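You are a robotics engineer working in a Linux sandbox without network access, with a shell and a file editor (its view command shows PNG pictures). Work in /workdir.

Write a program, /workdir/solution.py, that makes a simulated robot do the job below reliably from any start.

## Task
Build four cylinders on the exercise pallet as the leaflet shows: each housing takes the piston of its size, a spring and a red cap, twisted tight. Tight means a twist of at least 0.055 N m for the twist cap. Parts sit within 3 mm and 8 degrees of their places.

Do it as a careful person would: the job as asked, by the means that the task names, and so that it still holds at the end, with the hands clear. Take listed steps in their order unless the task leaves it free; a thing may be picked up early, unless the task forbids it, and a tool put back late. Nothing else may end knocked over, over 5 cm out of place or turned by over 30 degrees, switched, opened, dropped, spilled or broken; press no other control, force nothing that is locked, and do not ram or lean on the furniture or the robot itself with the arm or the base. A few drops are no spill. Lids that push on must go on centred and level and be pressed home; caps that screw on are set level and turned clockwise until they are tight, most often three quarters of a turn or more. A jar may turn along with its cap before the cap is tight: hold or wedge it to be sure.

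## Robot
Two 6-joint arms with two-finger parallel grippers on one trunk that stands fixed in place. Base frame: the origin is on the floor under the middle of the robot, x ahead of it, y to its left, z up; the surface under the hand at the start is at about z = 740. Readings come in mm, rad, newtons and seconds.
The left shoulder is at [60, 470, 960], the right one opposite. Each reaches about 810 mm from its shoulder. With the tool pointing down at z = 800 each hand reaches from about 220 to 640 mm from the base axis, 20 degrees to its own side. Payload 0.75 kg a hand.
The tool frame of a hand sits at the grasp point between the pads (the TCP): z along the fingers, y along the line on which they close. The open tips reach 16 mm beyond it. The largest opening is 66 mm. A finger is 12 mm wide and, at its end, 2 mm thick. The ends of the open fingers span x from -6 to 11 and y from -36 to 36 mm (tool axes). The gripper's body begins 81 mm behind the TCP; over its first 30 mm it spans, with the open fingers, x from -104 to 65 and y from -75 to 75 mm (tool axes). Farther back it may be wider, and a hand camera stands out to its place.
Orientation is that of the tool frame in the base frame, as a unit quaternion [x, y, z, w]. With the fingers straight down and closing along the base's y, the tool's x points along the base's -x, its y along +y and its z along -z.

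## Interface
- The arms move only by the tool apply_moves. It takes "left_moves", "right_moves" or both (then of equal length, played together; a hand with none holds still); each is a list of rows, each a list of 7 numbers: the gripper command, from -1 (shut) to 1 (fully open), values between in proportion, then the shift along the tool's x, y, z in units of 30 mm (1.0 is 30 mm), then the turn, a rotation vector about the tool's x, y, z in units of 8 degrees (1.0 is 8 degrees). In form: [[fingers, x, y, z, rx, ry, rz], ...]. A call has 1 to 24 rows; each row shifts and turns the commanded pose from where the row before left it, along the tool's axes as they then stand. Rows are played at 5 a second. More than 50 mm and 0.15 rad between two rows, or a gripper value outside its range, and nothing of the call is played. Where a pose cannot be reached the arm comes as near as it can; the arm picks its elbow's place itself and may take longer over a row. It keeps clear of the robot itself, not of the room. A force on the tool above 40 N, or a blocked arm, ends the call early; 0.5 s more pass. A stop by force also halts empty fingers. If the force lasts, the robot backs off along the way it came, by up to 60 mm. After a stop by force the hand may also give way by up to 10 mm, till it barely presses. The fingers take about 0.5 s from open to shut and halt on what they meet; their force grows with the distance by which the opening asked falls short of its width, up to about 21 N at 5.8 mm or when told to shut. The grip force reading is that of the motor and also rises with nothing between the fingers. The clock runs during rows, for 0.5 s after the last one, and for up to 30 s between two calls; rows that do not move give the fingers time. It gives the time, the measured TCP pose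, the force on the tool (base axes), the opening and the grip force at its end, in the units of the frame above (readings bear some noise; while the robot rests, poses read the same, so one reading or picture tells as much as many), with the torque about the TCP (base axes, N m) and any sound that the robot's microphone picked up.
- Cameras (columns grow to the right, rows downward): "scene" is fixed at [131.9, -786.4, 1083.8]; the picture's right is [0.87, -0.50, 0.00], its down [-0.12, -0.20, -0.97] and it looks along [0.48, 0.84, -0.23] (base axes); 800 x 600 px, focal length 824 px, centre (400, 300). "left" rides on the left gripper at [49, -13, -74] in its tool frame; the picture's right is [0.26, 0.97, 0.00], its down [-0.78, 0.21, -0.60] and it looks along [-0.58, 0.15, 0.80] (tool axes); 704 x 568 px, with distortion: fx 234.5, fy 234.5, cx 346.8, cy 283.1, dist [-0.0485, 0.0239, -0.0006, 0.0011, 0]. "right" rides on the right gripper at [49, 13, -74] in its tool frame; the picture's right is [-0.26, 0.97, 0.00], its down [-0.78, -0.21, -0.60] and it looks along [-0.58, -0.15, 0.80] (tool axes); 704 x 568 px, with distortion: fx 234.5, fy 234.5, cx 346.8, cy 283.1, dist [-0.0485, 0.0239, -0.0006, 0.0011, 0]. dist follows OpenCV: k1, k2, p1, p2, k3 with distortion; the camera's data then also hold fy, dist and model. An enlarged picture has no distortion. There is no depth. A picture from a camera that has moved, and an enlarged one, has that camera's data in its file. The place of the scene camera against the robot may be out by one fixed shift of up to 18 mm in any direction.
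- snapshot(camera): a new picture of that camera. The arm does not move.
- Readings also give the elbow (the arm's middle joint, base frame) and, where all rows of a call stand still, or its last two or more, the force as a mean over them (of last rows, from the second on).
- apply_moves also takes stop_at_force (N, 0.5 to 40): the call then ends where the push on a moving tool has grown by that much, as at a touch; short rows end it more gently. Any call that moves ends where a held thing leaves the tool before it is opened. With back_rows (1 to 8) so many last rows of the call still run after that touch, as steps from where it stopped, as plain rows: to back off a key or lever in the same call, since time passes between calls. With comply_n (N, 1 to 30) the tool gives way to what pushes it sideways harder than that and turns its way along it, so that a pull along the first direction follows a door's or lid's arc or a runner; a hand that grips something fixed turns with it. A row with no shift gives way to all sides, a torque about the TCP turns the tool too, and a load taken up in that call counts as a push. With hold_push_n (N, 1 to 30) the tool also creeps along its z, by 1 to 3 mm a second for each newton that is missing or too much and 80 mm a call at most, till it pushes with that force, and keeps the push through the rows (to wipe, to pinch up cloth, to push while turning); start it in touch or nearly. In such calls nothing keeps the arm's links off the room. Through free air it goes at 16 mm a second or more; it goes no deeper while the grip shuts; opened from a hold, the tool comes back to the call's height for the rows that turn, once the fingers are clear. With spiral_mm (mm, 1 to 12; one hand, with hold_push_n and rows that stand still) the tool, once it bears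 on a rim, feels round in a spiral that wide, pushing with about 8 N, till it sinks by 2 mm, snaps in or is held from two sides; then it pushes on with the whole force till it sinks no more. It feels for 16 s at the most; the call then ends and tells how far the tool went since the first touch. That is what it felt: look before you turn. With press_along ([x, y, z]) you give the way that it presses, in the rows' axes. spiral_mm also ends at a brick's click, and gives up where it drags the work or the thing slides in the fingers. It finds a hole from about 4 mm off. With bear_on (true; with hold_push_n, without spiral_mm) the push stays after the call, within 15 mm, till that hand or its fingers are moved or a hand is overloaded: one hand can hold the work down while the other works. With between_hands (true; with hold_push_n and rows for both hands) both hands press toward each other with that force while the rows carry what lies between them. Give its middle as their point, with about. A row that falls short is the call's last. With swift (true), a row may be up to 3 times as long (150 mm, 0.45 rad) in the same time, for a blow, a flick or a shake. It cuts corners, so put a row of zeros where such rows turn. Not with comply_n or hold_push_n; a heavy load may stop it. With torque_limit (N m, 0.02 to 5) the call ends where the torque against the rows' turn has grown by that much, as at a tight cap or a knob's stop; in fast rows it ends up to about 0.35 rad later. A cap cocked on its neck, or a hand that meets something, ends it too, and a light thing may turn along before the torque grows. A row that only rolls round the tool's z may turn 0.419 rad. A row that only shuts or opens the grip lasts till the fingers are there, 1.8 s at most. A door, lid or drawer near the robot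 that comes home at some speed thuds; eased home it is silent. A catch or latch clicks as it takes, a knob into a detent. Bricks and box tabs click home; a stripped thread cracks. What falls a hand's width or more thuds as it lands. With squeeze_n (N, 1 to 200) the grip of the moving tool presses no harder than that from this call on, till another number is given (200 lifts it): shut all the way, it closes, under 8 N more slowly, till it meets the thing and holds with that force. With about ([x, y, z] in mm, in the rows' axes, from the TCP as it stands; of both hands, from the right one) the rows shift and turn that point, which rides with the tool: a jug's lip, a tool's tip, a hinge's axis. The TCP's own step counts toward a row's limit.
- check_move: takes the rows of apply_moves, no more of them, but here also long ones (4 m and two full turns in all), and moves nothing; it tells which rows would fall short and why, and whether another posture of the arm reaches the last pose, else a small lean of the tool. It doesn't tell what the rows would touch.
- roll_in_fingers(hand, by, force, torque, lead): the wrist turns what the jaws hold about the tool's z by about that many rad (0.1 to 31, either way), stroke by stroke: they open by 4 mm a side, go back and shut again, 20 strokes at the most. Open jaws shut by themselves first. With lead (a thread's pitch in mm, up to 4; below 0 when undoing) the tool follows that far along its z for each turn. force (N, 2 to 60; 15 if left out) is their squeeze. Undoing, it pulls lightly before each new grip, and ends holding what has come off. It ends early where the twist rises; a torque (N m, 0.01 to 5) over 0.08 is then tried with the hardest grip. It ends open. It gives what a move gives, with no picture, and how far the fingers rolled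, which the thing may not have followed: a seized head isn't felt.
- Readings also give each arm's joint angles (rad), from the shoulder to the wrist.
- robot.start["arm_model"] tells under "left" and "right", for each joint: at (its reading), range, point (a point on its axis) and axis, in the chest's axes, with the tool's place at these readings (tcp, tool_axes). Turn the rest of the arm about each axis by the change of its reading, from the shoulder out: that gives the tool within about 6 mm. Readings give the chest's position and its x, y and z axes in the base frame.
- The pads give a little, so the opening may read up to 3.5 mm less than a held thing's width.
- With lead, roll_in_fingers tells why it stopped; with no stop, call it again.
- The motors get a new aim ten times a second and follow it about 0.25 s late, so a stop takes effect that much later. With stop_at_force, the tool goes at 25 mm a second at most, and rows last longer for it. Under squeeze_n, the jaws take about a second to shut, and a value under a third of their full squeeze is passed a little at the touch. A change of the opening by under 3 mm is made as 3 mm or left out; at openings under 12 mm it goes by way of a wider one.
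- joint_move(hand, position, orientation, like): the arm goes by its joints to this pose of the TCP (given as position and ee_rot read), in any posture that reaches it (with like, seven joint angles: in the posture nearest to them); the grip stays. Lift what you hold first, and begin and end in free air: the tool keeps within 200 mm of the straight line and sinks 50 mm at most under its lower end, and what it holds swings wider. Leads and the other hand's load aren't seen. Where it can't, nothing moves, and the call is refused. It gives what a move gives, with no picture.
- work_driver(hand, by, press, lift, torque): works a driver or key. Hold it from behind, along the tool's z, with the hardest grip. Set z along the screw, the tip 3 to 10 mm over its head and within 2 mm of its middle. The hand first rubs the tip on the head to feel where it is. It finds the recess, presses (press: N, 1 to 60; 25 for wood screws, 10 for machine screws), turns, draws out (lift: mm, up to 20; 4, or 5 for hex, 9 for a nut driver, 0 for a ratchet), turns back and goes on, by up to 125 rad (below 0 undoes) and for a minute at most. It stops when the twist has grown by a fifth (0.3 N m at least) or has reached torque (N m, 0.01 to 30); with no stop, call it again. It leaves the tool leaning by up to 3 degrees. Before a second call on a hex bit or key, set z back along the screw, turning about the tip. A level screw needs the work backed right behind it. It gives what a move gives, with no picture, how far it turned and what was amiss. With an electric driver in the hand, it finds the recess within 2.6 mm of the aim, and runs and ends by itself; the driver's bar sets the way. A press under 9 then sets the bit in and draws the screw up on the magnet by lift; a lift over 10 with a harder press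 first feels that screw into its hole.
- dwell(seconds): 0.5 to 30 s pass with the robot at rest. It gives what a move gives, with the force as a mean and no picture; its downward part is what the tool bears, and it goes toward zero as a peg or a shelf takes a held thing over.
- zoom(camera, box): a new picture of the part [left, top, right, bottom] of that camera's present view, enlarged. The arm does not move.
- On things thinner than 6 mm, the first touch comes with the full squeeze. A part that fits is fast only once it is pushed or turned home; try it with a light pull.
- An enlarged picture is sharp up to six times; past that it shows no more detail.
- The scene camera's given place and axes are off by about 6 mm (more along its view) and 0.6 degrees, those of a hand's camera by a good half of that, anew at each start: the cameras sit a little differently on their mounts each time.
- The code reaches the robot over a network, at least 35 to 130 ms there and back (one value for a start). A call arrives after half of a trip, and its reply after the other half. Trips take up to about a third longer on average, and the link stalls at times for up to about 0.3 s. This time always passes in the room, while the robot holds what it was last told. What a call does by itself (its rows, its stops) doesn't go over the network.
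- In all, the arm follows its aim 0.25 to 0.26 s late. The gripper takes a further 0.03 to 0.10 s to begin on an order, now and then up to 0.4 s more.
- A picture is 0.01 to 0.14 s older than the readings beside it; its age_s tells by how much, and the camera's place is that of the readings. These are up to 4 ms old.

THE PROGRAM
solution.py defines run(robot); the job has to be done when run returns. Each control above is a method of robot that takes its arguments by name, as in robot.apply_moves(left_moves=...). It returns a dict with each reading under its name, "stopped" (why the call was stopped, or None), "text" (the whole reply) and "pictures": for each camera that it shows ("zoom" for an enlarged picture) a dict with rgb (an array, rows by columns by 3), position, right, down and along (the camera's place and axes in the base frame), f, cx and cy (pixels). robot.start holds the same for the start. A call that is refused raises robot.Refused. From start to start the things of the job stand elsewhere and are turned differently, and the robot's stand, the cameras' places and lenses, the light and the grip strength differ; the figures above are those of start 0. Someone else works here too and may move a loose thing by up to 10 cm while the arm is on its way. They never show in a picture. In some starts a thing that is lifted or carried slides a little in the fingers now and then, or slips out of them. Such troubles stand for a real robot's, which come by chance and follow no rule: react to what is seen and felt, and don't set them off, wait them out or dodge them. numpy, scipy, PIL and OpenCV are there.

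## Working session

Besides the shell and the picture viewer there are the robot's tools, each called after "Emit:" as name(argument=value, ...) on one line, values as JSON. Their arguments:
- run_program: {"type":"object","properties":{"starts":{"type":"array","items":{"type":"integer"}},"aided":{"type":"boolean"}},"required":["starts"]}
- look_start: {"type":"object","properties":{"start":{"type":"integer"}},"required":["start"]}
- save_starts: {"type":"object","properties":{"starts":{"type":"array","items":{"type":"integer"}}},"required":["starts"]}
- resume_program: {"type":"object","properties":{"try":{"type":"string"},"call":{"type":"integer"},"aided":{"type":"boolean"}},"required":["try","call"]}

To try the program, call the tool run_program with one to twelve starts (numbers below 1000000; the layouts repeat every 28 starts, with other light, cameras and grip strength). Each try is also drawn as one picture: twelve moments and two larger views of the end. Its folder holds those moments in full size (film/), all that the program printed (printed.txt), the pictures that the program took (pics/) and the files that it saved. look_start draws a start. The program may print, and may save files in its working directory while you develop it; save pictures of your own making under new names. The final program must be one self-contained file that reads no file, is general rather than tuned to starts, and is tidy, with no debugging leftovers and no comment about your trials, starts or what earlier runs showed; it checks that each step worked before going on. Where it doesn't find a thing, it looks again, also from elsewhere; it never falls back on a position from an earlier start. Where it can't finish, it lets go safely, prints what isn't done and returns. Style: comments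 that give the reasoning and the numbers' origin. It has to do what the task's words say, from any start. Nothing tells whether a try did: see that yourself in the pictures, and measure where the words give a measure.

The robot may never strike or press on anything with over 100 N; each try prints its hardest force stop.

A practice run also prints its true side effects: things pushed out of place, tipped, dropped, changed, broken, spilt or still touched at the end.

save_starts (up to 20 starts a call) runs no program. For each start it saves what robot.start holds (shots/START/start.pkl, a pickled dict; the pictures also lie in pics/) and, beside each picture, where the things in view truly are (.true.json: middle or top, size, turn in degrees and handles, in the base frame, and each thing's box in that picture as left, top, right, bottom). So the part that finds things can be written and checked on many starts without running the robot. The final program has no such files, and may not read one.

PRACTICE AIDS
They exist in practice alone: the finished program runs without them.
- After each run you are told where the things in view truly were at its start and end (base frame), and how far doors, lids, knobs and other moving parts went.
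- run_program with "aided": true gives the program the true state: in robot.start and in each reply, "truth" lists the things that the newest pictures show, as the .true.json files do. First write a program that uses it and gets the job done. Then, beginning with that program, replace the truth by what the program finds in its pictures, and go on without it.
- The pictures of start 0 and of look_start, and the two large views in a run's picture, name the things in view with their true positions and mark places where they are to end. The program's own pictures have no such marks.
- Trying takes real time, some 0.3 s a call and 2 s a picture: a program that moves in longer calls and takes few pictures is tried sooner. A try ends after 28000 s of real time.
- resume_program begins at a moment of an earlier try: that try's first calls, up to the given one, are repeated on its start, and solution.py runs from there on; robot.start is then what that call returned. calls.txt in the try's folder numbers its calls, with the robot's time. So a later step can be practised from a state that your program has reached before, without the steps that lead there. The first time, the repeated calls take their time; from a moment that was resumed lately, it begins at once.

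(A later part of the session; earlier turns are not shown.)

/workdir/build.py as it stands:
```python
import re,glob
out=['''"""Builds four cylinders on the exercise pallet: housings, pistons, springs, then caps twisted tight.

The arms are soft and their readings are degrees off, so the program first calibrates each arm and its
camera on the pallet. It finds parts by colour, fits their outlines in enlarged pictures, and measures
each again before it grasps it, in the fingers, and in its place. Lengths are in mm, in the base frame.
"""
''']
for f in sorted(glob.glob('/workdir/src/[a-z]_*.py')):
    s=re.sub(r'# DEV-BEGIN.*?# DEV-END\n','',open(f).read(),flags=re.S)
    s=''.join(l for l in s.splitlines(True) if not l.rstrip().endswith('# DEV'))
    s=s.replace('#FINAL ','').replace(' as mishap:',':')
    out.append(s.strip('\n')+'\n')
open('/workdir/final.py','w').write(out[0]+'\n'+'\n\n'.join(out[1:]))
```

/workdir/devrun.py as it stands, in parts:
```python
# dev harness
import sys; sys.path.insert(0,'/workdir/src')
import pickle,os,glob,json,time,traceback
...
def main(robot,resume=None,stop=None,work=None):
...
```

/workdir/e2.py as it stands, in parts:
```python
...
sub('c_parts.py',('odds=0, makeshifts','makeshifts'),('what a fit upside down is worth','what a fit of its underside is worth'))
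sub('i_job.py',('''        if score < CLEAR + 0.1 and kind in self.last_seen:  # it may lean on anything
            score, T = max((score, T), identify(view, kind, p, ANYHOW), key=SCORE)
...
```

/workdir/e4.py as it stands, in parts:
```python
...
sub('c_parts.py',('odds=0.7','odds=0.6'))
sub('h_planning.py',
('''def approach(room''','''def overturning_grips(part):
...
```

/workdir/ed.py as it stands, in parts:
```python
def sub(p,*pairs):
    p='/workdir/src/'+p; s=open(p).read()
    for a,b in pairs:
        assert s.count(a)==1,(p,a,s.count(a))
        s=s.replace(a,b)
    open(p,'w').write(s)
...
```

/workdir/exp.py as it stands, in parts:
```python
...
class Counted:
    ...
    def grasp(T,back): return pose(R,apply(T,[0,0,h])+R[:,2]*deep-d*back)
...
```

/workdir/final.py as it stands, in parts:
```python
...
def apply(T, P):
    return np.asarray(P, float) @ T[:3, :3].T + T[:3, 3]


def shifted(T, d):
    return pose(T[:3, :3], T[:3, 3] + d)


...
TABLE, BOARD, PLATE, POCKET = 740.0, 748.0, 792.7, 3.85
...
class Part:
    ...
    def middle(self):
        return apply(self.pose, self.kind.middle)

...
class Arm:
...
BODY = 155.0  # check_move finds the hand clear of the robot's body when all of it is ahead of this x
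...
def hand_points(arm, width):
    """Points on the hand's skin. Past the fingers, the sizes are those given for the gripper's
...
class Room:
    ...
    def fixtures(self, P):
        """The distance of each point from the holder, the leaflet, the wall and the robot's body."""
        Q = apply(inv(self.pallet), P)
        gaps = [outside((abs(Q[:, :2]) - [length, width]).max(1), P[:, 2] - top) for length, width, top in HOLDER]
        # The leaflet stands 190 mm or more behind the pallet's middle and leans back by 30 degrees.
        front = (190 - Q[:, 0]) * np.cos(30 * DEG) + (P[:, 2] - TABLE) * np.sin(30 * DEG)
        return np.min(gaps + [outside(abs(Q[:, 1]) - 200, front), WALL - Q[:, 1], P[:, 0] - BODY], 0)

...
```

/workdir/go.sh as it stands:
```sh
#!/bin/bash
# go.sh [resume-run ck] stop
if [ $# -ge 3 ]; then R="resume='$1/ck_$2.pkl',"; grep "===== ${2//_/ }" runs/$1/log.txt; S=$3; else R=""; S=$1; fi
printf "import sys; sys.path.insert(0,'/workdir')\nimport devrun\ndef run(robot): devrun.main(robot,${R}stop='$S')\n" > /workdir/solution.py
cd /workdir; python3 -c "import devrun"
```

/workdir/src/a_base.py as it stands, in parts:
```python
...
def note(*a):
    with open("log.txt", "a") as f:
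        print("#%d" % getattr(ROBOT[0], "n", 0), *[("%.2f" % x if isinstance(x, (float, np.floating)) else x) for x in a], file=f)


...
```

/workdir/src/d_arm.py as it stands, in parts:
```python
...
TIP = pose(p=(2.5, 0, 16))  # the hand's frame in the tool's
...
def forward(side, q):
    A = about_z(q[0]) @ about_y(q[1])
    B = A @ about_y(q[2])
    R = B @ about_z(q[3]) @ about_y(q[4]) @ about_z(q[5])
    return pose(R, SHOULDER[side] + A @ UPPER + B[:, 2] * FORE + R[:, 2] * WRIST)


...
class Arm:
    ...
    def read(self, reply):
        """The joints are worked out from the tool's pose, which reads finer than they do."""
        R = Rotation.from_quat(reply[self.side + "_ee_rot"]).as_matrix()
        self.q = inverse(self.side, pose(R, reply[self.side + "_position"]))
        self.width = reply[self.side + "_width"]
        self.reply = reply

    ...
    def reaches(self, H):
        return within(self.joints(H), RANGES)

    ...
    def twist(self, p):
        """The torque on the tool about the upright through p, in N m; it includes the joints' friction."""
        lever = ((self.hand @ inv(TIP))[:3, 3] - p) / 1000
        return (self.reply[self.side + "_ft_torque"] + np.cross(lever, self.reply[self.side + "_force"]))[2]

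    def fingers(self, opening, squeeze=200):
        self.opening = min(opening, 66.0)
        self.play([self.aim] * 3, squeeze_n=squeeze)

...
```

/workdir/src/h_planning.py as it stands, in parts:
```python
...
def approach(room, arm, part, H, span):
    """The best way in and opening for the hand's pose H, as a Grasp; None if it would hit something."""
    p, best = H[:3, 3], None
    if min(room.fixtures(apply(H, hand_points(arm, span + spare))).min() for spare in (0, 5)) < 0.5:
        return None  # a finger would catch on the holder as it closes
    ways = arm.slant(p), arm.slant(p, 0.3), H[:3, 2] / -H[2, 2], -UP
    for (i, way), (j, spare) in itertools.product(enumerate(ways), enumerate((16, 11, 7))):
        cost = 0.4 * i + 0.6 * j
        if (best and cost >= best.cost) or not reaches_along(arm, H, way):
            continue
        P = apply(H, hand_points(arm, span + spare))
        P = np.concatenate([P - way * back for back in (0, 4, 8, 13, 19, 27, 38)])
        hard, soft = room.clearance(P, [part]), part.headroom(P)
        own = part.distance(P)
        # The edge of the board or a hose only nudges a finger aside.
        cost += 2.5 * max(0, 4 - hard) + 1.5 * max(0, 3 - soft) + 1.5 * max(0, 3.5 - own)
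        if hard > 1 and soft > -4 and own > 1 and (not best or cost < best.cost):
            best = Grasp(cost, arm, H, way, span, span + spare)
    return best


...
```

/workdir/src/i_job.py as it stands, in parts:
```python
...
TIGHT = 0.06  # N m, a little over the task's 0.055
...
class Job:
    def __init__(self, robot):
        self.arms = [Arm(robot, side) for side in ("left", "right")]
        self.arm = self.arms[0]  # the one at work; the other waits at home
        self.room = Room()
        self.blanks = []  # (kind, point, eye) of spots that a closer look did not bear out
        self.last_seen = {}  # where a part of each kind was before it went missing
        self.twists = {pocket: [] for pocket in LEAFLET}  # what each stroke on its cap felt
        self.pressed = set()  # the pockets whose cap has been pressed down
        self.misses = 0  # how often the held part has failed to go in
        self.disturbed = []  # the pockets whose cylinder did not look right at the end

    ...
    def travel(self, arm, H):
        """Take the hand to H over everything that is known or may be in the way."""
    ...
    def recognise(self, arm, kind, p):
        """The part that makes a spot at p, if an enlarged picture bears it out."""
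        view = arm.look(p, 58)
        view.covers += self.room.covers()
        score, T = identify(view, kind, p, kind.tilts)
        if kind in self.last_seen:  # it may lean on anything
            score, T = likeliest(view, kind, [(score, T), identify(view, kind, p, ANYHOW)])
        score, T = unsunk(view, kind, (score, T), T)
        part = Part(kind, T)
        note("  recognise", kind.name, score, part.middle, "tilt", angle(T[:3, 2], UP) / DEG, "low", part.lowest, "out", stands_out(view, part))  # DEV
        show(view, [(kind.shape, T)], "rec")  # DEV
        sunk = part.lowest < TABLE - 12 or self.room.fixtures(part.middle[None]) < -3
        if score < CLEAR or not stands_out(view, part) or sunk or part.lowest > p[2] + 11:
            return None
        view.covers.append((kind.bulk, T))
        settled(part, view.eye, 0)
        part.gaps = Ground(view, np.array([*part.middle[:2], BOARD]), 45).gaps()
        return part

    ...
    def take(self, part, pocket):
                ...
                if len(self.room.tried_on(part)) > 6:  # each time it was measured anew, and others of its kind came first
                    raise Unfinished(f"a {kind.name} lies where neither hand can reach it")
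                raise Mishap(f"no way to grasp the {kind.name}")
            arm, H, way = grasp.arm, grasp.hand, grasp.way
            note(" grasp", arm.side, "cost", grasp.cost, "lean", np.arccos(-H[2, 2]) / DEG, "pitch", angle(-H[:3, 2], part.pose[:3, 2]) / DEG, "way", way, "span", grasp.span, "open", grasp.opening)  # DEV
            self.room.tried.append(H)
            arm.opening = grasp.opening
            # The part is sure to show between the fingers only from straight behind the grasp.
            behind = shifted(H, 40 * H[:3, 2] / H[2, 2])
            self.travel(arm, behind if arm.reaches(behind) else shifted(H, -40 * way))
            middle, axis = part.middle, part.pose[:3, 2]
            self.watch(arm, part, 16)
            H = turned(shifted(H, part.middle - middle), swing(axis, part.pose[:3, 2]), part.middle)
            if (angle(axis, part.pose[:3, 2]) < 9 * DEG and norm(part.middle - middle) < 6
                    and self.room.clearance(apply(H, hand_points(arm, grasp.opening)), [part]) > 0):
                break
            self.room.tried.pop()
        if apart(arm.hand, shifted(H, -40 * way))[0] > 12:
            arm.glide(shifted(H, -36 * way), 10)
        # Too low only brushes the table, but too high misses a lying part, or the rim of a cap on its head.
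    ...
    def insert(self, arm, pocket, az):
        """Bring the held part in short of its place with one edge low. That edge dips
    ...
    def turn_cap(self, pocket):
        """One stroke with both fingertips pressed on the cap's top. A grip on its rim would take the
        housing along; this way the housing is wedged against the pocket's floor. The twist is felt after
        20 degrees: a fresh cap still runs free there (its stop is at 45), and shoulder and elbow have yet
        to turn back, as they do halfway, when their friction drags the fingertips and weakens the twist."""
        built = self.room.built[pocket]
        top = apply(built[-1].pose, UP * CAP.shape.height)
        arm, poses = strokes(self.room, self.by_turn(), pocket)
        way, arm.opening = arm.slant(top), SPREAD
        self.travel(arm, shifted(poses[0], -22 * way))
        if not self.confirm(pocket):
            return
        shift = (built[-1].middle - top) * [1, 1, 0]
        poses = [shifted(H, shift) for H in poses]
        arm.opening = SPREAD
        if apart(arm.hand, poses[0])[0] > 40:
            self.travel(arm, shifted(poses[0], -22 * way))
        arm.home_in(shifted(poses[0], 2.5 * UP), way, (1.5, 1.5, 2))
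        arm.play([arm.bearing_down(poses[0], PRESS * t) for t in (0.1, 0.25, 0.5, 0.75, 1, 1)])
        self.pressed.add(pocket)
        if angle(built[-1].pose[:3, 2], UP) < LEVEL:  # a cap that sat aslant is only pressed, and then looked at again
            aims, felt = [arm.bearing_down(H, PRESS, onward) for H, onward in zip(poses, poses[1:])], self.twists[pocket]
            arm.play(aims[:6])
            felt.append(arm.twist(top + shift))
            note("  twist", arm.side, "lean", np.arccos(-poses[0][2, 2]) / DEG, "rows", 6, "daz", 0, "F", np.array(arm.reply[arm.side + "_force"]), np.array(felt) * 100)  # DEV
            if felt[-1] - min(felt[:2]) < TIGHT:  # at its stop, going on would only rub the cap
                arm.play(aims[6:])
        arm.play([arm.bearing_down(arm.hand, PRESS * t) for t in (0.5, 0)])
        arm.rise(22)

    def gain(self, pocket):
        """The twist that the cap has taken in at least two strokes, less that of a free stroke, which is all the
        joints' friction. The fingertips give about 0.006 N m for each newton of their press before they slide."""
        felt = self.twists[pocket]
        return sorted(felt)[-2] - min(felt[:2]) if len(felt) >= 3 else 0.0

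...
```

```bash
cd /workdir && cat ed.py && python3 - <<'EOF'
import sys; sys.path.insert(0,'/workdir')
from ed import sub
sub('i_job.py',
("""            behind = shifted(H, 40 * H[:3, 2] / H[2, 2])
            self.travel(arm, behind if arm.reaches(behind) else shifted(H, -40 * way))
""","""            behind = shifted(H, 40 * H[:3, 2] / H[2, 2])
            free = arm.reaches(behind) and self.room.fixtures(apply(behind, hand_points(arm, grasp.opening))).min() > 0
            self.travel(arm, behind if free else shifted(H, -40 * way))
"""),
("""        sunk = part.lowest < TABLE - 12 or self.room.fixtures(part.middle[None]) < -3
""","""        sunk = part.lowest < TABLE - 12 or self.room.fixtures(apply(T, kind.skin)).min() < -11
"""),
("""        self.pressed = set()  #""","""        self.friction = {}  # how much of that is the joints' friction
        self.pressed = set()  #"""),
("""            if felt[-1] - min(felt[:2]) < TIGHT:  # at its stop, going on would only rub the cap
""","""            if len(felt) < 3:
                self.friction[pocket] = min(felt)
            elif self.gain(pocket) < TIGHT:  # perhaps it caught early, and no stroke was free
                self.friction[pocket] = arm.idle_twist(top + shift)
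                note("  IDLE", self.friction[pocket] * 100)  # DEV
            if felt[-1] - self.friction[pocket] < TIGHT:  # at its stop, going on would only rub the cap
"""),
("""sorted(felt)[-2] - min(felt[:2]) if""","""sorted(felt)[-2] - self.friction[pocket] if"""))
sub('d_arm.py',
("""    def fingers(self""","""    def idle_twist(self, p):
        \"\"\"What twist would give with nothing to turn. At rest the fingertips creep on, and after 2 s only the
        joints' friction is left, which is 0.02 N m less than in motion. One reading scatters by as much.\"\"\"
        readings = []
        for seconds in (2, 0.5, 0.5, 0.5):
            self.read(self.robot.dwell(seconds=seconds))
            readings.append(self.twist(p))
        return np.mean(readings) + 0.02

    def fingers(self"""))
sub('h_planning.py',
("""        cost += 2.5 * max(0, 4 - hard) + 1.5 * max(0, 3 - soft) + 1.5 * max(0, 3.5 - own)
""","""        cost += 2.5 * max(0, 4 - hard) + 1.5 * max(0, 3 - soft) + 1.5 * max(0, 3.5 - own)
        cost += 0.15 * max(0, BODY + 30 - P[:, 0].min())  # the command leads the hand, and corrections swing wider
"""))
EOF
grep -n "def load" -A3 devrun.py
python3 - <<'EOF'
import sys; sys.path.insert(0,'/workdir')
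from devrun import *
class A: side='right'
a=A(); H=forward('right',np.array([1.2,0.6,1.7,-0.7,0.5,-1.9]))@TIP
P=apply(H,hand_points(a,40)); i=P[:,0].argmin(); print(H[:3,3],P[i],hand_points(a,40)[i])
EOF
sed -n '/#17[0-9]/,/#195/p' runs/082_start471/log.txt | cut -c1-170 | head -24
```

```text
def sub(p,*pairs):
    p='/workdir/src/'+p; s=open(p).read()
    for a,b in pairs:
        assert s.count(a)==1,(p,a,s.count(a))
        s=s.replace(a,b)
    open(p,'w').write(s)
def block(p,start,end,new):
    p='/workdir/src/'+p; s=open(p).read(); assert s.count(start)==1,(p,start,s.count(start)); i=s.index(start); j=s.index(end,i) if end else len(s)
    open(p,'w').write(s[:i]+new+s[j:])
11:def loadview(path):
12-    d=np.load(path); covers,items,extra=pickle.loads(d['rest'].tobytes())
13-    v=View(dict(rgb=cv2.imdecode(d['png'],1),f=float(d['f']),cx=d['centre'][0]+.5,cy=d['centre'][1]+.5),d['camera'],d['table'])
14-    v.covers=[(SHAPES[n] if isinstance(n,str) else Fingers(n),T) for n,T in covers]
--
63:def load(path):
64-    return Un(open(path if path.startswith('/') else '/workdir/runs/'+path,'rb')).load()
65-def start_no(): return int(os.getcwd().split('start')[-1].split('_')[0])
66-def main(robot,resume=None,stop=None,work=None):
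[316.3   1.6 790.3] [146.6 -66.4 874.8] [-112.  -28. -165.]
#174   set down 1.36 tilt 109.85
#176   travel left [344.1  44.6 906.7] lift 0 rows 6 q [-1.   0.5  1.4 -0.   1.1  0. ]
#179   recognise brass piston 0.69 [335.1  30.  746.3] tilt 100.08 low 739.94 out True
#179  grasp right cost 21.67 lean 30.08 pitch 70.00 way [ 0.1  0.6 -1. ] span 8.50 open 24.50
#179   travel left [330. 329. 900.] lift 0 rows 13 q [-0.5 -0.1  2.1 -0.   1.1 -0.5]
#180   travel right [312.2  15.  784.7] lift 0 rows 30 q [ 1.2  0.6  1.7 -0.7  0.5 -1.9]
#183   watch brass piston 0.62 moved [-2.7  2.6  2. ] tilt 99.51 low 742.07
#184 MISHAP the arm fell short
#187   travel right [340.1  20.3 906.8] lift 0 rows 31 q [ 1.1  0.7  1.  -0.   1.2  0. ]
#191   recognise brass piston 0.66 [334.7  32.1 745.7] tilt 108.30 low 737.78 out True
#191  grasp right cost 22.64 lean 8.30 pitch 100.00 way [ 0.1  0.6 -1. ] span 8.50 open 24.50
#191   travel right [325.8  26.1 784.7] lift 0 rows 7 q [ 1.1  0.8  1.1 -0.1  1.   0.7]
#193   watch brass piston 0.70 moved [-0.8  0.6  0. ] tilt 98.71 low 741.46
#196     home [-2.7 -0.   0.1]
#197     home [ 0.3 -1.1  1.4]
#198     home [-0.5  0.9 -0.2]
#199   watch brass piston 0.66 moved [-0.6 -0.1  0.4] tilt 98.65 low 741.31
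#200   shut miss [-0.7  0.1 -0.2] w 7.50
#201   travel right [348.7  16.3 768.1] lift 0.05 rows 16 q [ 1.1  1.   0.9 -0.   1.2 -0.6]
#203   held 0.71 slid [ 0.   0.1 -0.3] swung 1.01 pitch 99.78 w 7.50 y -0.01
#207   set down 0.87 tilt 97.54
#209   travel right [351.    1.3 906.8] lift 0 rows 10 q [ 1.   0.6  1.1 -0.   1.2  0. ]
#212   recognise brass piston 0.70 [344.5  12.8 747.2] tilt 107.76 low 739.51 out True
#212  grasp right cost 21.27 lean 40.08 pitch 60.00 way [ 0.1  0.6 -1. ] span 8.50 open 24.50
```

```bash
cd /workdir && grep -n "POCKET\b\|PLATE =\|TABLE =\|BOARD =\|TABLE,\ " src/a_base.py src/c_parts.py src/b_vision.py | head; grep -n "skin" src/*.py | head; sed -i 's|^    return Un(open(path if path.startswith.*$|    job=Un(open(path if path.startswith("/") else "/workdir/runs/"+path,"rb")).load()\n    if not hasattr(job,"friction"): job.friction={p:min(f[:2]) for p,f in job.twists.items() if f}\n    return job|' devrun.py && ./go.sh 082_start451 3_far_right "3 near left"; cat solution.py
```

```text
src/c_parts.py:5:TABLE, BOARD, PLATE, POCKET = 740.0, 748.0, 792.7, 3.85
src/c_parts.py:25:        self.floors = [(ring(20.6, -POCKET, 0, c), c) for c in POCKETS.values()]
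src/c_parts.py:75:                grip=15, past=2, width=40, short=2.8, dip=4 * DEG, mouth=POCKET, safe=2.95, goal=1.4, seat=0, odds=0.74)
src/c_parts.py:65:        self.skin = np.concatenate([ring(r, z, step=6)[:, :3] for r, z0, z1 in self.hull for z in (z0, z1)])
src/c_parts.py:67:        self.bulk = Convex(self.skin + 1.5 * unit(self.skin - self.middle))
src/c_parts.py:136:        return apply(self.pose, self.kind.skin)[:, 2].min()
src/e_room.py:12:    """Points on the hand's skin. Past the fingers, the sizes are those given for the gripper's
src/f_finding.py:125:    reach = norm(part.kind.skin - part.kind.middle, axis=1).max() + 2
src/i_job.py:36:            P = np.r_[P, apply(arm.held.pose, arm.held.kind.skin)]
src/i_job.py:131:        sunk = part.lowest < TABLE - 12 or self.room.fixtures(apply(T, kind.skin)).min() < -11
#565 ===== 3 far right t 903 real 1295
import sys; sys.path.insert(0,'/workdir')
import devrun
def run(robot): devrun.main(robot,resume='082_start451/ck_3_far_right.pkl',stop='3 near left')grep: warning: stray \ before white space
```

Emit:
resume_program(try="082_start451", call=565, aided=true)

```text
start 451: the program ran to its end; ended at 984 s after 51 calls; force stops 0; side effects: none; picture: runs/085_start451/film.png
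truly, at the start (base frame, mm): narrow housing middle [456.0, 254.0, 758.0], turned 127.0 degrees; narrow piston middle [639.0, 257.0, 760.0], turned -17.0 degrees; piston spring middle [673.0, -90.0, 748.0], turned 0.0 degrees; wide housing middle [601.0, 170.0, 760.0], turned -77.0 degrees; wide piston middle [438.0, 315.0, 747.0], turned 39.0 degrees; piston spring middle [558.0, -171.0, 756.0], turned -122.0 degrees; wide housing middle [483.0, 424.0, 760.0], turned -31.0 degrees; wide piston middle [587.0, 469.0, 748.0], turned -35.0 degrees; piston spring middle [427.0, -280.0, 748.0], turned -157.0 degrees; wide housing middle [604.0, 324.0, 760.0], turned 118.0 degrees; wide piston middle [566.0, 253.0, 760.0], turned -173.0 degrees; piston spring middle [472.0, -233.0, 756.0], turned -53.0 degrees; twist cap middle [610.0, -126.0, 762.0], turned -90.0 degrees; twist cap middle [610.0, -195.0, 762.0], turned -65.0 degrees; twist cap middle [610.0, -265.0, 762.0], turned -40.0 degrees; twist cap middle [610.0, -335.0, 762.0], turned -15.0 degrees
truly, at the end (base frame, mm): narrow housing middle [576.0, 68.0, 801.0], turned -114.0 degrees; narrow piston middle [577.0, 67.0, 804.0], turned -56.0 degrees; wide housing middle [576.0, 1.0, 801.0], turned -126.0 degrees; wide piston middle [576.0, 0.0, 804.0], turned 109.0 degrees; piston spring middle [577.0, 68.0, 804.0], turned -79.0 degrees; wide housing middle [465.0, 0.0, 801.0], turned -110.0 degrees; wide piston middle [465.0, 1.0, 804.0], turned 134.0 degrees; piston spring middle [466.0, 68.0, 804.0], turned -179.0 degrees; wide housing middle [465.0, 68.0, 801.0], turned 88.0 degrees; wide piston middle [465.0, 68.0, 804.0], turned 173.0 degrees; piston spring middle [576.0, 1.0, 804.0], turned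 -121.0 degrees; twist cap middle [576.0, 68.0, 814.0], turned -125.0 degrees; twist cap middle [576.0, 1.0, 814.0], turned -133.0 degrees; twist cap middle [611.0, -264.0, 762.0], turned -40.0 degrees; twist cap middle [610.0, -334.0, 762.0], turned -15.0 degrees; exercise pallet middle [521.0, 35.0, 772.0], turned -90.0 degrees
stop
calls 616 real 915
```

```bash
cd /workdir && grep "twist\|TRUE\|IDLE\|GAIN\|seated\|down " runs/085_start451/log.txt | cut -c1-170
```

```text
#580       TRUE housing[576   0] t0 z[789 814] cap[570 -12] t2 z[840 849] yaw -119 REL 37
#588       TRUE housing[577   1] t2 z[789 816] cap[577   1] t2 z[811 821] yaw -120 REL 38
#588   down [ 2.   0.4 23.7] spare 0.99 tilt [1.8 0.3]
#592       TRUE housing[576   1] t0 z[789 814] cap[576   1] t0 z[811 819] yaw -120 REL 38
#592  seated? red cap True 0.78 [ 0.1 -0.8 -0.6] tilt 0.52
#596   twist right lean 45.00 rows 6 daz 0 F [ 5.3  4.2 23.2] [1.5]
#601       TRUE housing[576   0] t0 z[789 814] cap[576   0] t0 z[810 818] yaw -122 REL 353
#601  seated? red cap True 0.80 [-0.8 -1.3 -0.9] tilt 0.53
#605   twist right lean 45.00 rows 6 daz 0 F [ 3.5  2.5 24. ] [ 1.5 19.8]
#609       TRUE housing[576   0] t0 z[789 814] cap[576   0] t0 z[810 818] yaw -124 REL 353
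#609  seated? red cap True 0.83 [-0.1 -1.3 -1.1] tilt 0.50
#613   twist right lean 45.00 rows 6 daz 0 F [ 3.1  1.8 24.2] [ 1.5 19.8 13.6]
#615  GAIN 12.10 3
#616       TRUE housing[576   1] t0 z[789 814] cap[576   1] t0 z[810 818] yaw -126 REL 353
#616  seated? red cap True 0.83 [-0.3 -0.6 -0.8] tilt 0.37
```

```bash
cd /workdir && cat > solution.py <<'EOF'
import sys; sys.path.insert(0,'/workdir')
import devrun
_t=devrun.Arm.twist; N=[0]
def twist(arm,p):
    N[0]+=1
    return _t(arm,p)+(0.14 if N[0]==1 else 0)
devrun.Arm.twist=twist
def run(robot): devrun.main(robot,resume='082_start451/ck_3_far_right.pkl',stop='3 near left')
EOF
```

```text
(no output)
```

Emit:
resume_program(try="082_start451", call=565, aided=true)

```text
start 451: the program ran to its end; ended at 1015 s after 69 calls; force stops 0; side effects: none; picture: runs/086_start451/film.png
truly, at the start (base frame, mm): narrow housing middle [456.0, 254.0, 758.0], turned 127.0 degrees; narrow piston middle [639.0, 257.0, 760.0], turned -17.0 degrees; piston spring middle [673.0, -90.0, 748.0], turned 0.0 degrees; wide housing middle [601.0, 170.0, 760.0], turned -77.0 degrees; wide piston middle [438.0, 315.0, 747.0], turned 39.0 degrees; piston spring middle [558.0, -171.0, 756.0], turned -122.0 degrees; wide housing middle [483.0, 424.0, 760.0], turned -31.0 degrees; wide piston middle [587.0, 469.0, 748.0], turned -35.0 degrees; piston spring middle [427.0, -280.0, 748.0], turned -157.0 degrees; wide housing middle [604.0, 324.0, 760.0], turned 118.0 degrees; wide piston middle [566.0, 253.0, 760.0], turned -173.0 degrees; piston spring middle [472.0, -233.0, 756.0], turned -53.0 degrees; twist cap middle [610.0, -126.0, 762.0], turned -90.0 degrees; twist cap middle [610.0, -195.0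, 762.0], turned -65.0 degrees; twist cap middle [610.0, -265.0, 762.0], turned -40.0 degrees; twist cap middle [610.0, -335.0, 762.0], turned -15.0 degrees
truly, at the end (base frame, mm): narrow housing middle [576.0, 68.0, 801.0], turned -114.0 degrees; narrow piston middle [577.0, 68.0, 804.0], turned -56.0 degrees; wide housing middle [576.0, 1.0, 801.0], turned -126.0 degrees; wide piston middle [576.0, 0.0, 804.0], turned 108.0 degrees; wide housing middle [465.0, 0.0, 801.0], turned -110.0 degrees; piston spring middle [466.0, 68.0, 804.0], turned -179.0 degrees; wide housing middle [465.0, 68.0, 801.0], turned 88.0 degrees; wide piston middle [465.0, 68.0, 804.0], turned 173.0 degrees; piston spring middle [576.0, 1.0, 804.0], turned -128.0 degrees; twist cap middle [576.0, 68.0, 814.0], turned -125.0 degrees; twist cap middle [576.0, 1.0, 814.0], turned -135.0 degrees; twist cap middle [611.0, -263.0, 762.0], turned -40.0 degrees; twist cap middle [611.0, -333.0, 762.0], turned -15.0 degrees; exercise pallet middle [521.0, 35.0, 772.0], turned -90.0 degrees; pallet fixture middle [520.0, 35.0, 755.0], turned -90.0 degrees; cylinder leaflet middle [809.0, 63.0, 873.0], turned -92.0 degrees
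stop
calls 634 real 136
```

```bash
cd /workdir && grep "twist\|TRUE\|IDLE\|GAIN\|seated\|down " runs/086_start451/log.txt | cut -c1-170
```

```text
#580       TRUE housing[576   0] t0 z[789 814] cap[569 -15] t3 z[835 846] yaw -119 REL 37
#588       TRUE housing[576   0] t0 z[789 814] cap[577   0] t2 z[812 822] yaw -119 REL 37
#588   down [ 1.2 -0.1 24.1] spare 0.64 tilt [1.9 0.3]
#592       TRUE housing[576   0] t0 z[789 814] cap[576   0] t5 z[809 822] yaw -119 REL 37
#592  seated? red cap True 0.76 [ 0.3 -1.1  0.3] tilt 4.75
#600       TRUE housing[575  -1] t0 z[789 814] cap[575  -1] t0 z[811 819] yaw -119 REL 39
#600  seated? red cap True 0.80 [-1.4 -2.2 -0.4] tilt 0.41
#606   twist right lean 45.00 rows 6 daz 0 F [ 2.7  3.5 24.8] [19.]
#611       TRUE housing[575  -1] t0 z[789 814] cap[575  -1] t0 z[810 818] yaw -119 REL 351
#611  seated? red cap True 0.80 [-0.9 -2.3 -1.1] tilt 0.52
#616   twist right lean 45.00 rows 6 daz 0 F [-1.2 -3.2 27.3] [19.  12.7]
#621       TRUE housing[576   1] t0 z[789 814] cap[576   1] t0 z[810 818] yaw -124 REL 351
#621  seated? red cap True 0.79 [-0.6 -0.3 -1.1] tilt 0.39
#627   twist right lean 45.00 rows 6 daz 0 F [ 3.7  2.2 23.6] [19.  12.7 16.1]
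#631   IDLE 8.48
#633  GAIN 7.62 3
#634       TRUE housing[576   1] t0 z[789 814] cap[576   1] t0 z[810 818] yaw -126 REL 351
#634  seated? red cap True 0.83 [-0.4 -0.7 -1.1] tilt 0.42
```

```bash
cd /workdir && python3 build.py && python3 unused.py; wc -l final.py; grep -n "DEV\|note(\|show(\|checkpoint\|open(\|pickle\|truth" final.py; sed -n 1,215p final.py
```

```text
unused def run
unused local hides {'eye'}
max line 135 0
[]
1933 final.py
"""Builds four cylinders on the exercise pallet: housings, pistons, springs, then caps twisted tight.

The arms are soft and their readings are degrees off, so the program first calibrates each arm and its
camera on the pallet. It finds parts by colour, fits their outlines in enlarged pictures, and measures
each again before it grasps it, in the fingers, and in its place. Lengths are in mm, in the base frame.
"""

import itertools
from contextlib import suppress
from dataclasses import dataclass
from functools import cache
from operator import itemgetter

import cv2
import numpy as np
from numpy.lib.stride_tricks import sliding_window_view
from scipy.optimize import least_squares
from scipy.spatial import ConvexHull
from scipy.spatial.transform import Rotation

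# ---------------------------------------------------------------- geometry

UP = np.array([0.0, 0.0, 1.0])
DEG = np.pi / 180
norm = np.linalg.norm
SCORE = itemgetter(0)  # fits and options are tuples that begin with their score or cost


def unit(v):
    v = np.asarray(v, float)
    return v / np.maximum(norm(v, axis=-1, keepdims=True), 1e-12)


def rot(v):
    """The rotation matrix of a rotation vector."""
    return cv2.Rodrigues(np.asarray(v, float))[0]


def rotvec(R):
    return Rotation.from_matrix(R).as_rotvec()


def angle(a, b):
    return np.arccos(np.clip(unit(a) @ unit(b), -1, 1))


def swing(a, b):
    """The least rotation that takes direction a to direction b."""
    return rot(unit(np.cross(a, b)) * angle(a, b))


def pose(R=np.eye(3), p=(0, 0, 0)):
    T = np.eye(4)
    T[:3, :3], T[:3, 3] = R, p
    return T


def inv(T):
    return pose(T[:3, :3].T, -T[:3, :3].T @ T[:3, 3])


def apply(T, P):
    return np.asarray(P, float) @ T[:3, :3].T + T[:3, 3]


def shifted(T, d):
    return pose(T[:3, :3], T[:3, 3] + d)


def turned(T, R, about):
    return pose(R @ T[:3, :3], about + R @ (T[:3, 3] - about))


def level(az):
    return np.array([np.cos(az), np.sin(az), 0.0])


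def between(A, B, t):
    """The pose a share t of the way from A to B."""
    return pose(A[:3, :3] @ rot(t * rotvec(A[:3, :3].T @ B[:3, :3])), A[:3, 3] + t * (B[:3, 3] - A[:3, 3]))


def apart(A, B):
    """The distance and the angle between two poses."""
    return norm(A[:3, 3] - B[:3, 3]), norm(rotvec(A[:3, :3].T @ B[:3, :3]))


# ---------------------------------------------------------------- shapes
# A shape tells which of its edges a camera sees: points, tangents, and for
# each the direction in which the picture gets brighter (zero if unknown).


def ring(r, z, bright=0, centre=(0, 0), step=1.5):
    n = max(12, int(2 * np.pi * r / step))
    a = np.arange(n) * 2 * np.pi / n
    out = np.c_[np.cos(a), np.sin(a), np.zeros(n)]
    return np.c_[r * out + [*centre, z], np.cross(UP, out), bright * out]


def stroke(a, b, bright=(0, 0, 0), step=1.5):
    a, b = np.asarray(a, float), np.asarray(b, float)
    n = max(2, int(norm(b - a) / step))
    t = (np.arange(n)[:, None] + 0.5) / n
    return np.c_[a + t * (b - a), np.tile([*unit(b - a), *bright], (n, 1))]


class Turned:
    """A part of revolution, z up from its foot. Blocks are (r0, r1, z0, z1),
    rims (r, z, +1 if brighter outside), walls (r, z0, z1). A small rim gets as
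    many points as a large one, since it tells as much."""
    freedom = 5

    def __init__(self, colour, blocks, rims, walls, step):
        self.colour, self.walls, self.step = colour, walls, step
        self.rims = np.concatenate([ring(*r, step=min(step, r[0] / 7)) for r in rims])
        self.radius = max(b[1] for b in blocks)
        self.height = max(b[3] for b in blocks)
        solid = np.zeros((300, 240), np.uint8)  # 0.1 mm cells, z from -2
        for r0, r1, z0, z1 in blocks:
            solid[round(z0 * 10) + 20:round(z1 * 10) + 21, round(r0 * 10):round(r1 * 10) + 1] = 1
        self.solid = cv2.erode(solid, np.ones((5, 5), np.uint8))

    def hides(self, P, eye):
        d = unit(eye - P)
        mid = (([0, 0, self.height / 2] - P) * d).sum(1)
        reach = np.hypot(self.radius, self.height / 2)
        hidden = norm(P + d * np.maximum(mid, 0)[:, None] - [0, 0, self.height / 2], axis=1) < reach
        t = np.maximum(mid[hidden, None] + np.arange(-reach, reach, 0.7), 0.5)
        X = P[hidden, None] + d[hidden, None] * t[..., None]
        i = np.clip(X[..., 2] * 10 + 20.5, 0, 299).astype(int)
        j = np.minimum(np.hypot(X[..., 0], X[..., 1]) * 10 + 0.5, 239).astype(int)
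        hidden[hidden] = self.solid[i, j].any(1)
        return hidden

    def edges(self, eye):
        E = [self.rims]
        for (r, z0, z1), s in itertools.product(self.walls, (1, -1)):
            a = np.arctan2(eye[1], eye[0]) + s * np.arccos(min(1, r / np.hypot(*eye[:2])))
            E.append(stroke(r * level(a) + z0 * UP, r * level(a) + z1 * UP, step=self.step))
        E = np.concatenate(E)
        return E[~self.hides(E[:, :3], eye)]


class Convex:
    """A convex solid that may stand in the line of sight."""

    def __init__(self, corners):
        self.corners = np.array(corners, float)
        self.faces = np.unique(ConvexHull(self.corners).equations.round(6), axis=0)

    def hides(self, P, eye):
        a = P @ self.faces[:, :3].T + self.faces[:, 3]
        b = self.faces[:, :3] @ eye + self.faces[:, 3]
        t = a / np.where(a == b, 1e-9, a - b)
        enter = np.where(a > 0, t, 0).max(1)
        leave = np.where(b > 0, t, 1).min(1)
        return (enter < leave) & ~((a > 0) & (b > 0)).any(1)


def finger_corners(side, width, length):
    """The hand's frame has the tool's axes and its origin midway between the
    fingertips. A fingertip is 10 x 1.5 mm; the slopes of its four faces were
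    measured in the hand cameras' pictures."""
    return [[x, side * (width / 2 + y), -d] for d in (0, length)
            for x in (-5.05 - 0.343 * d, 5.05 + 0.193 * d)
            for y in (0.14 + 0.093 * d, 1.68 + 0.463 * d)]


class Fingers:
    freedom, colour = 3, None

    def __init__(self, width):
        self.width = width
        self.solids = []
        for s in (1, -1):
            self.solids.append(Convex(finger_corners(s, width, 60)))
            self.solids.append(Convex([[x, s * (width / 2 + y), z] for x, z in
                                       ((-22, -46), (14, -46), (-32, -62), (25, -58), (-32, -100), (25, -100))
                                       for y in (7, 28)]))

    def hides(self, P, eye):
        return np.any([c.hides(P, eye) for c in self.solids], 0)

    def edges(self, eye):
        E = []
        for s in (1, -1):
            C = np.array(finger_corners(s, self.width, 25))
            ray = C - eye
            side = np.cross(ray.mean(0), [0, 1, 0])
            flat = np.c_[ray[:, 1], ray @ unit(side)] / (ray @ unit(ray.mean(0)))[:, None]
            hull = ConvexHull(flat).vertices
            for i, j in zip(hull, np.roll(hull, 1)):
                if min(i, j) < 4:  # corners 4 to 7 are only where the model ends
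                    out = unit(np.cross(ray[i], ray[j]))
                    E.append(stroke(C[i], C[j], out * np.sign(out @ (C[i] - C.mean(0))), 0.8))
        return np.concatenate(E)


class Coil:
    """The spring: black wire, so both of its outlines are dark inside."""
    freedom, colour = 6, None
    radius, height, wire = 7.0, 17.45, 0.45

    def __init__(self):
        turn = np.linspace(0, 5.47, 490)
        z = np.interp(turn, [0, 0.72, 4.75, 5.47], [0.45, 1.03, 16.42, 17.0])  # its ends are wound close
        self.line = np.c_[6.55 * np.cos(2 * np.pi * turn), 6.55 * np.sin(2 * np.pi * turn), z]
        self.along = unit(np.gradient(self.line, axis=0))

    def hides(self, P, eye):
        return np.zeros(len(P), bool)

    def edges(self, eye):
        """Only where the ground shows beside the wire; turns that overlap in the picture have no edge between them."""
        line, along = self.line[::3], self.along[::3]
```

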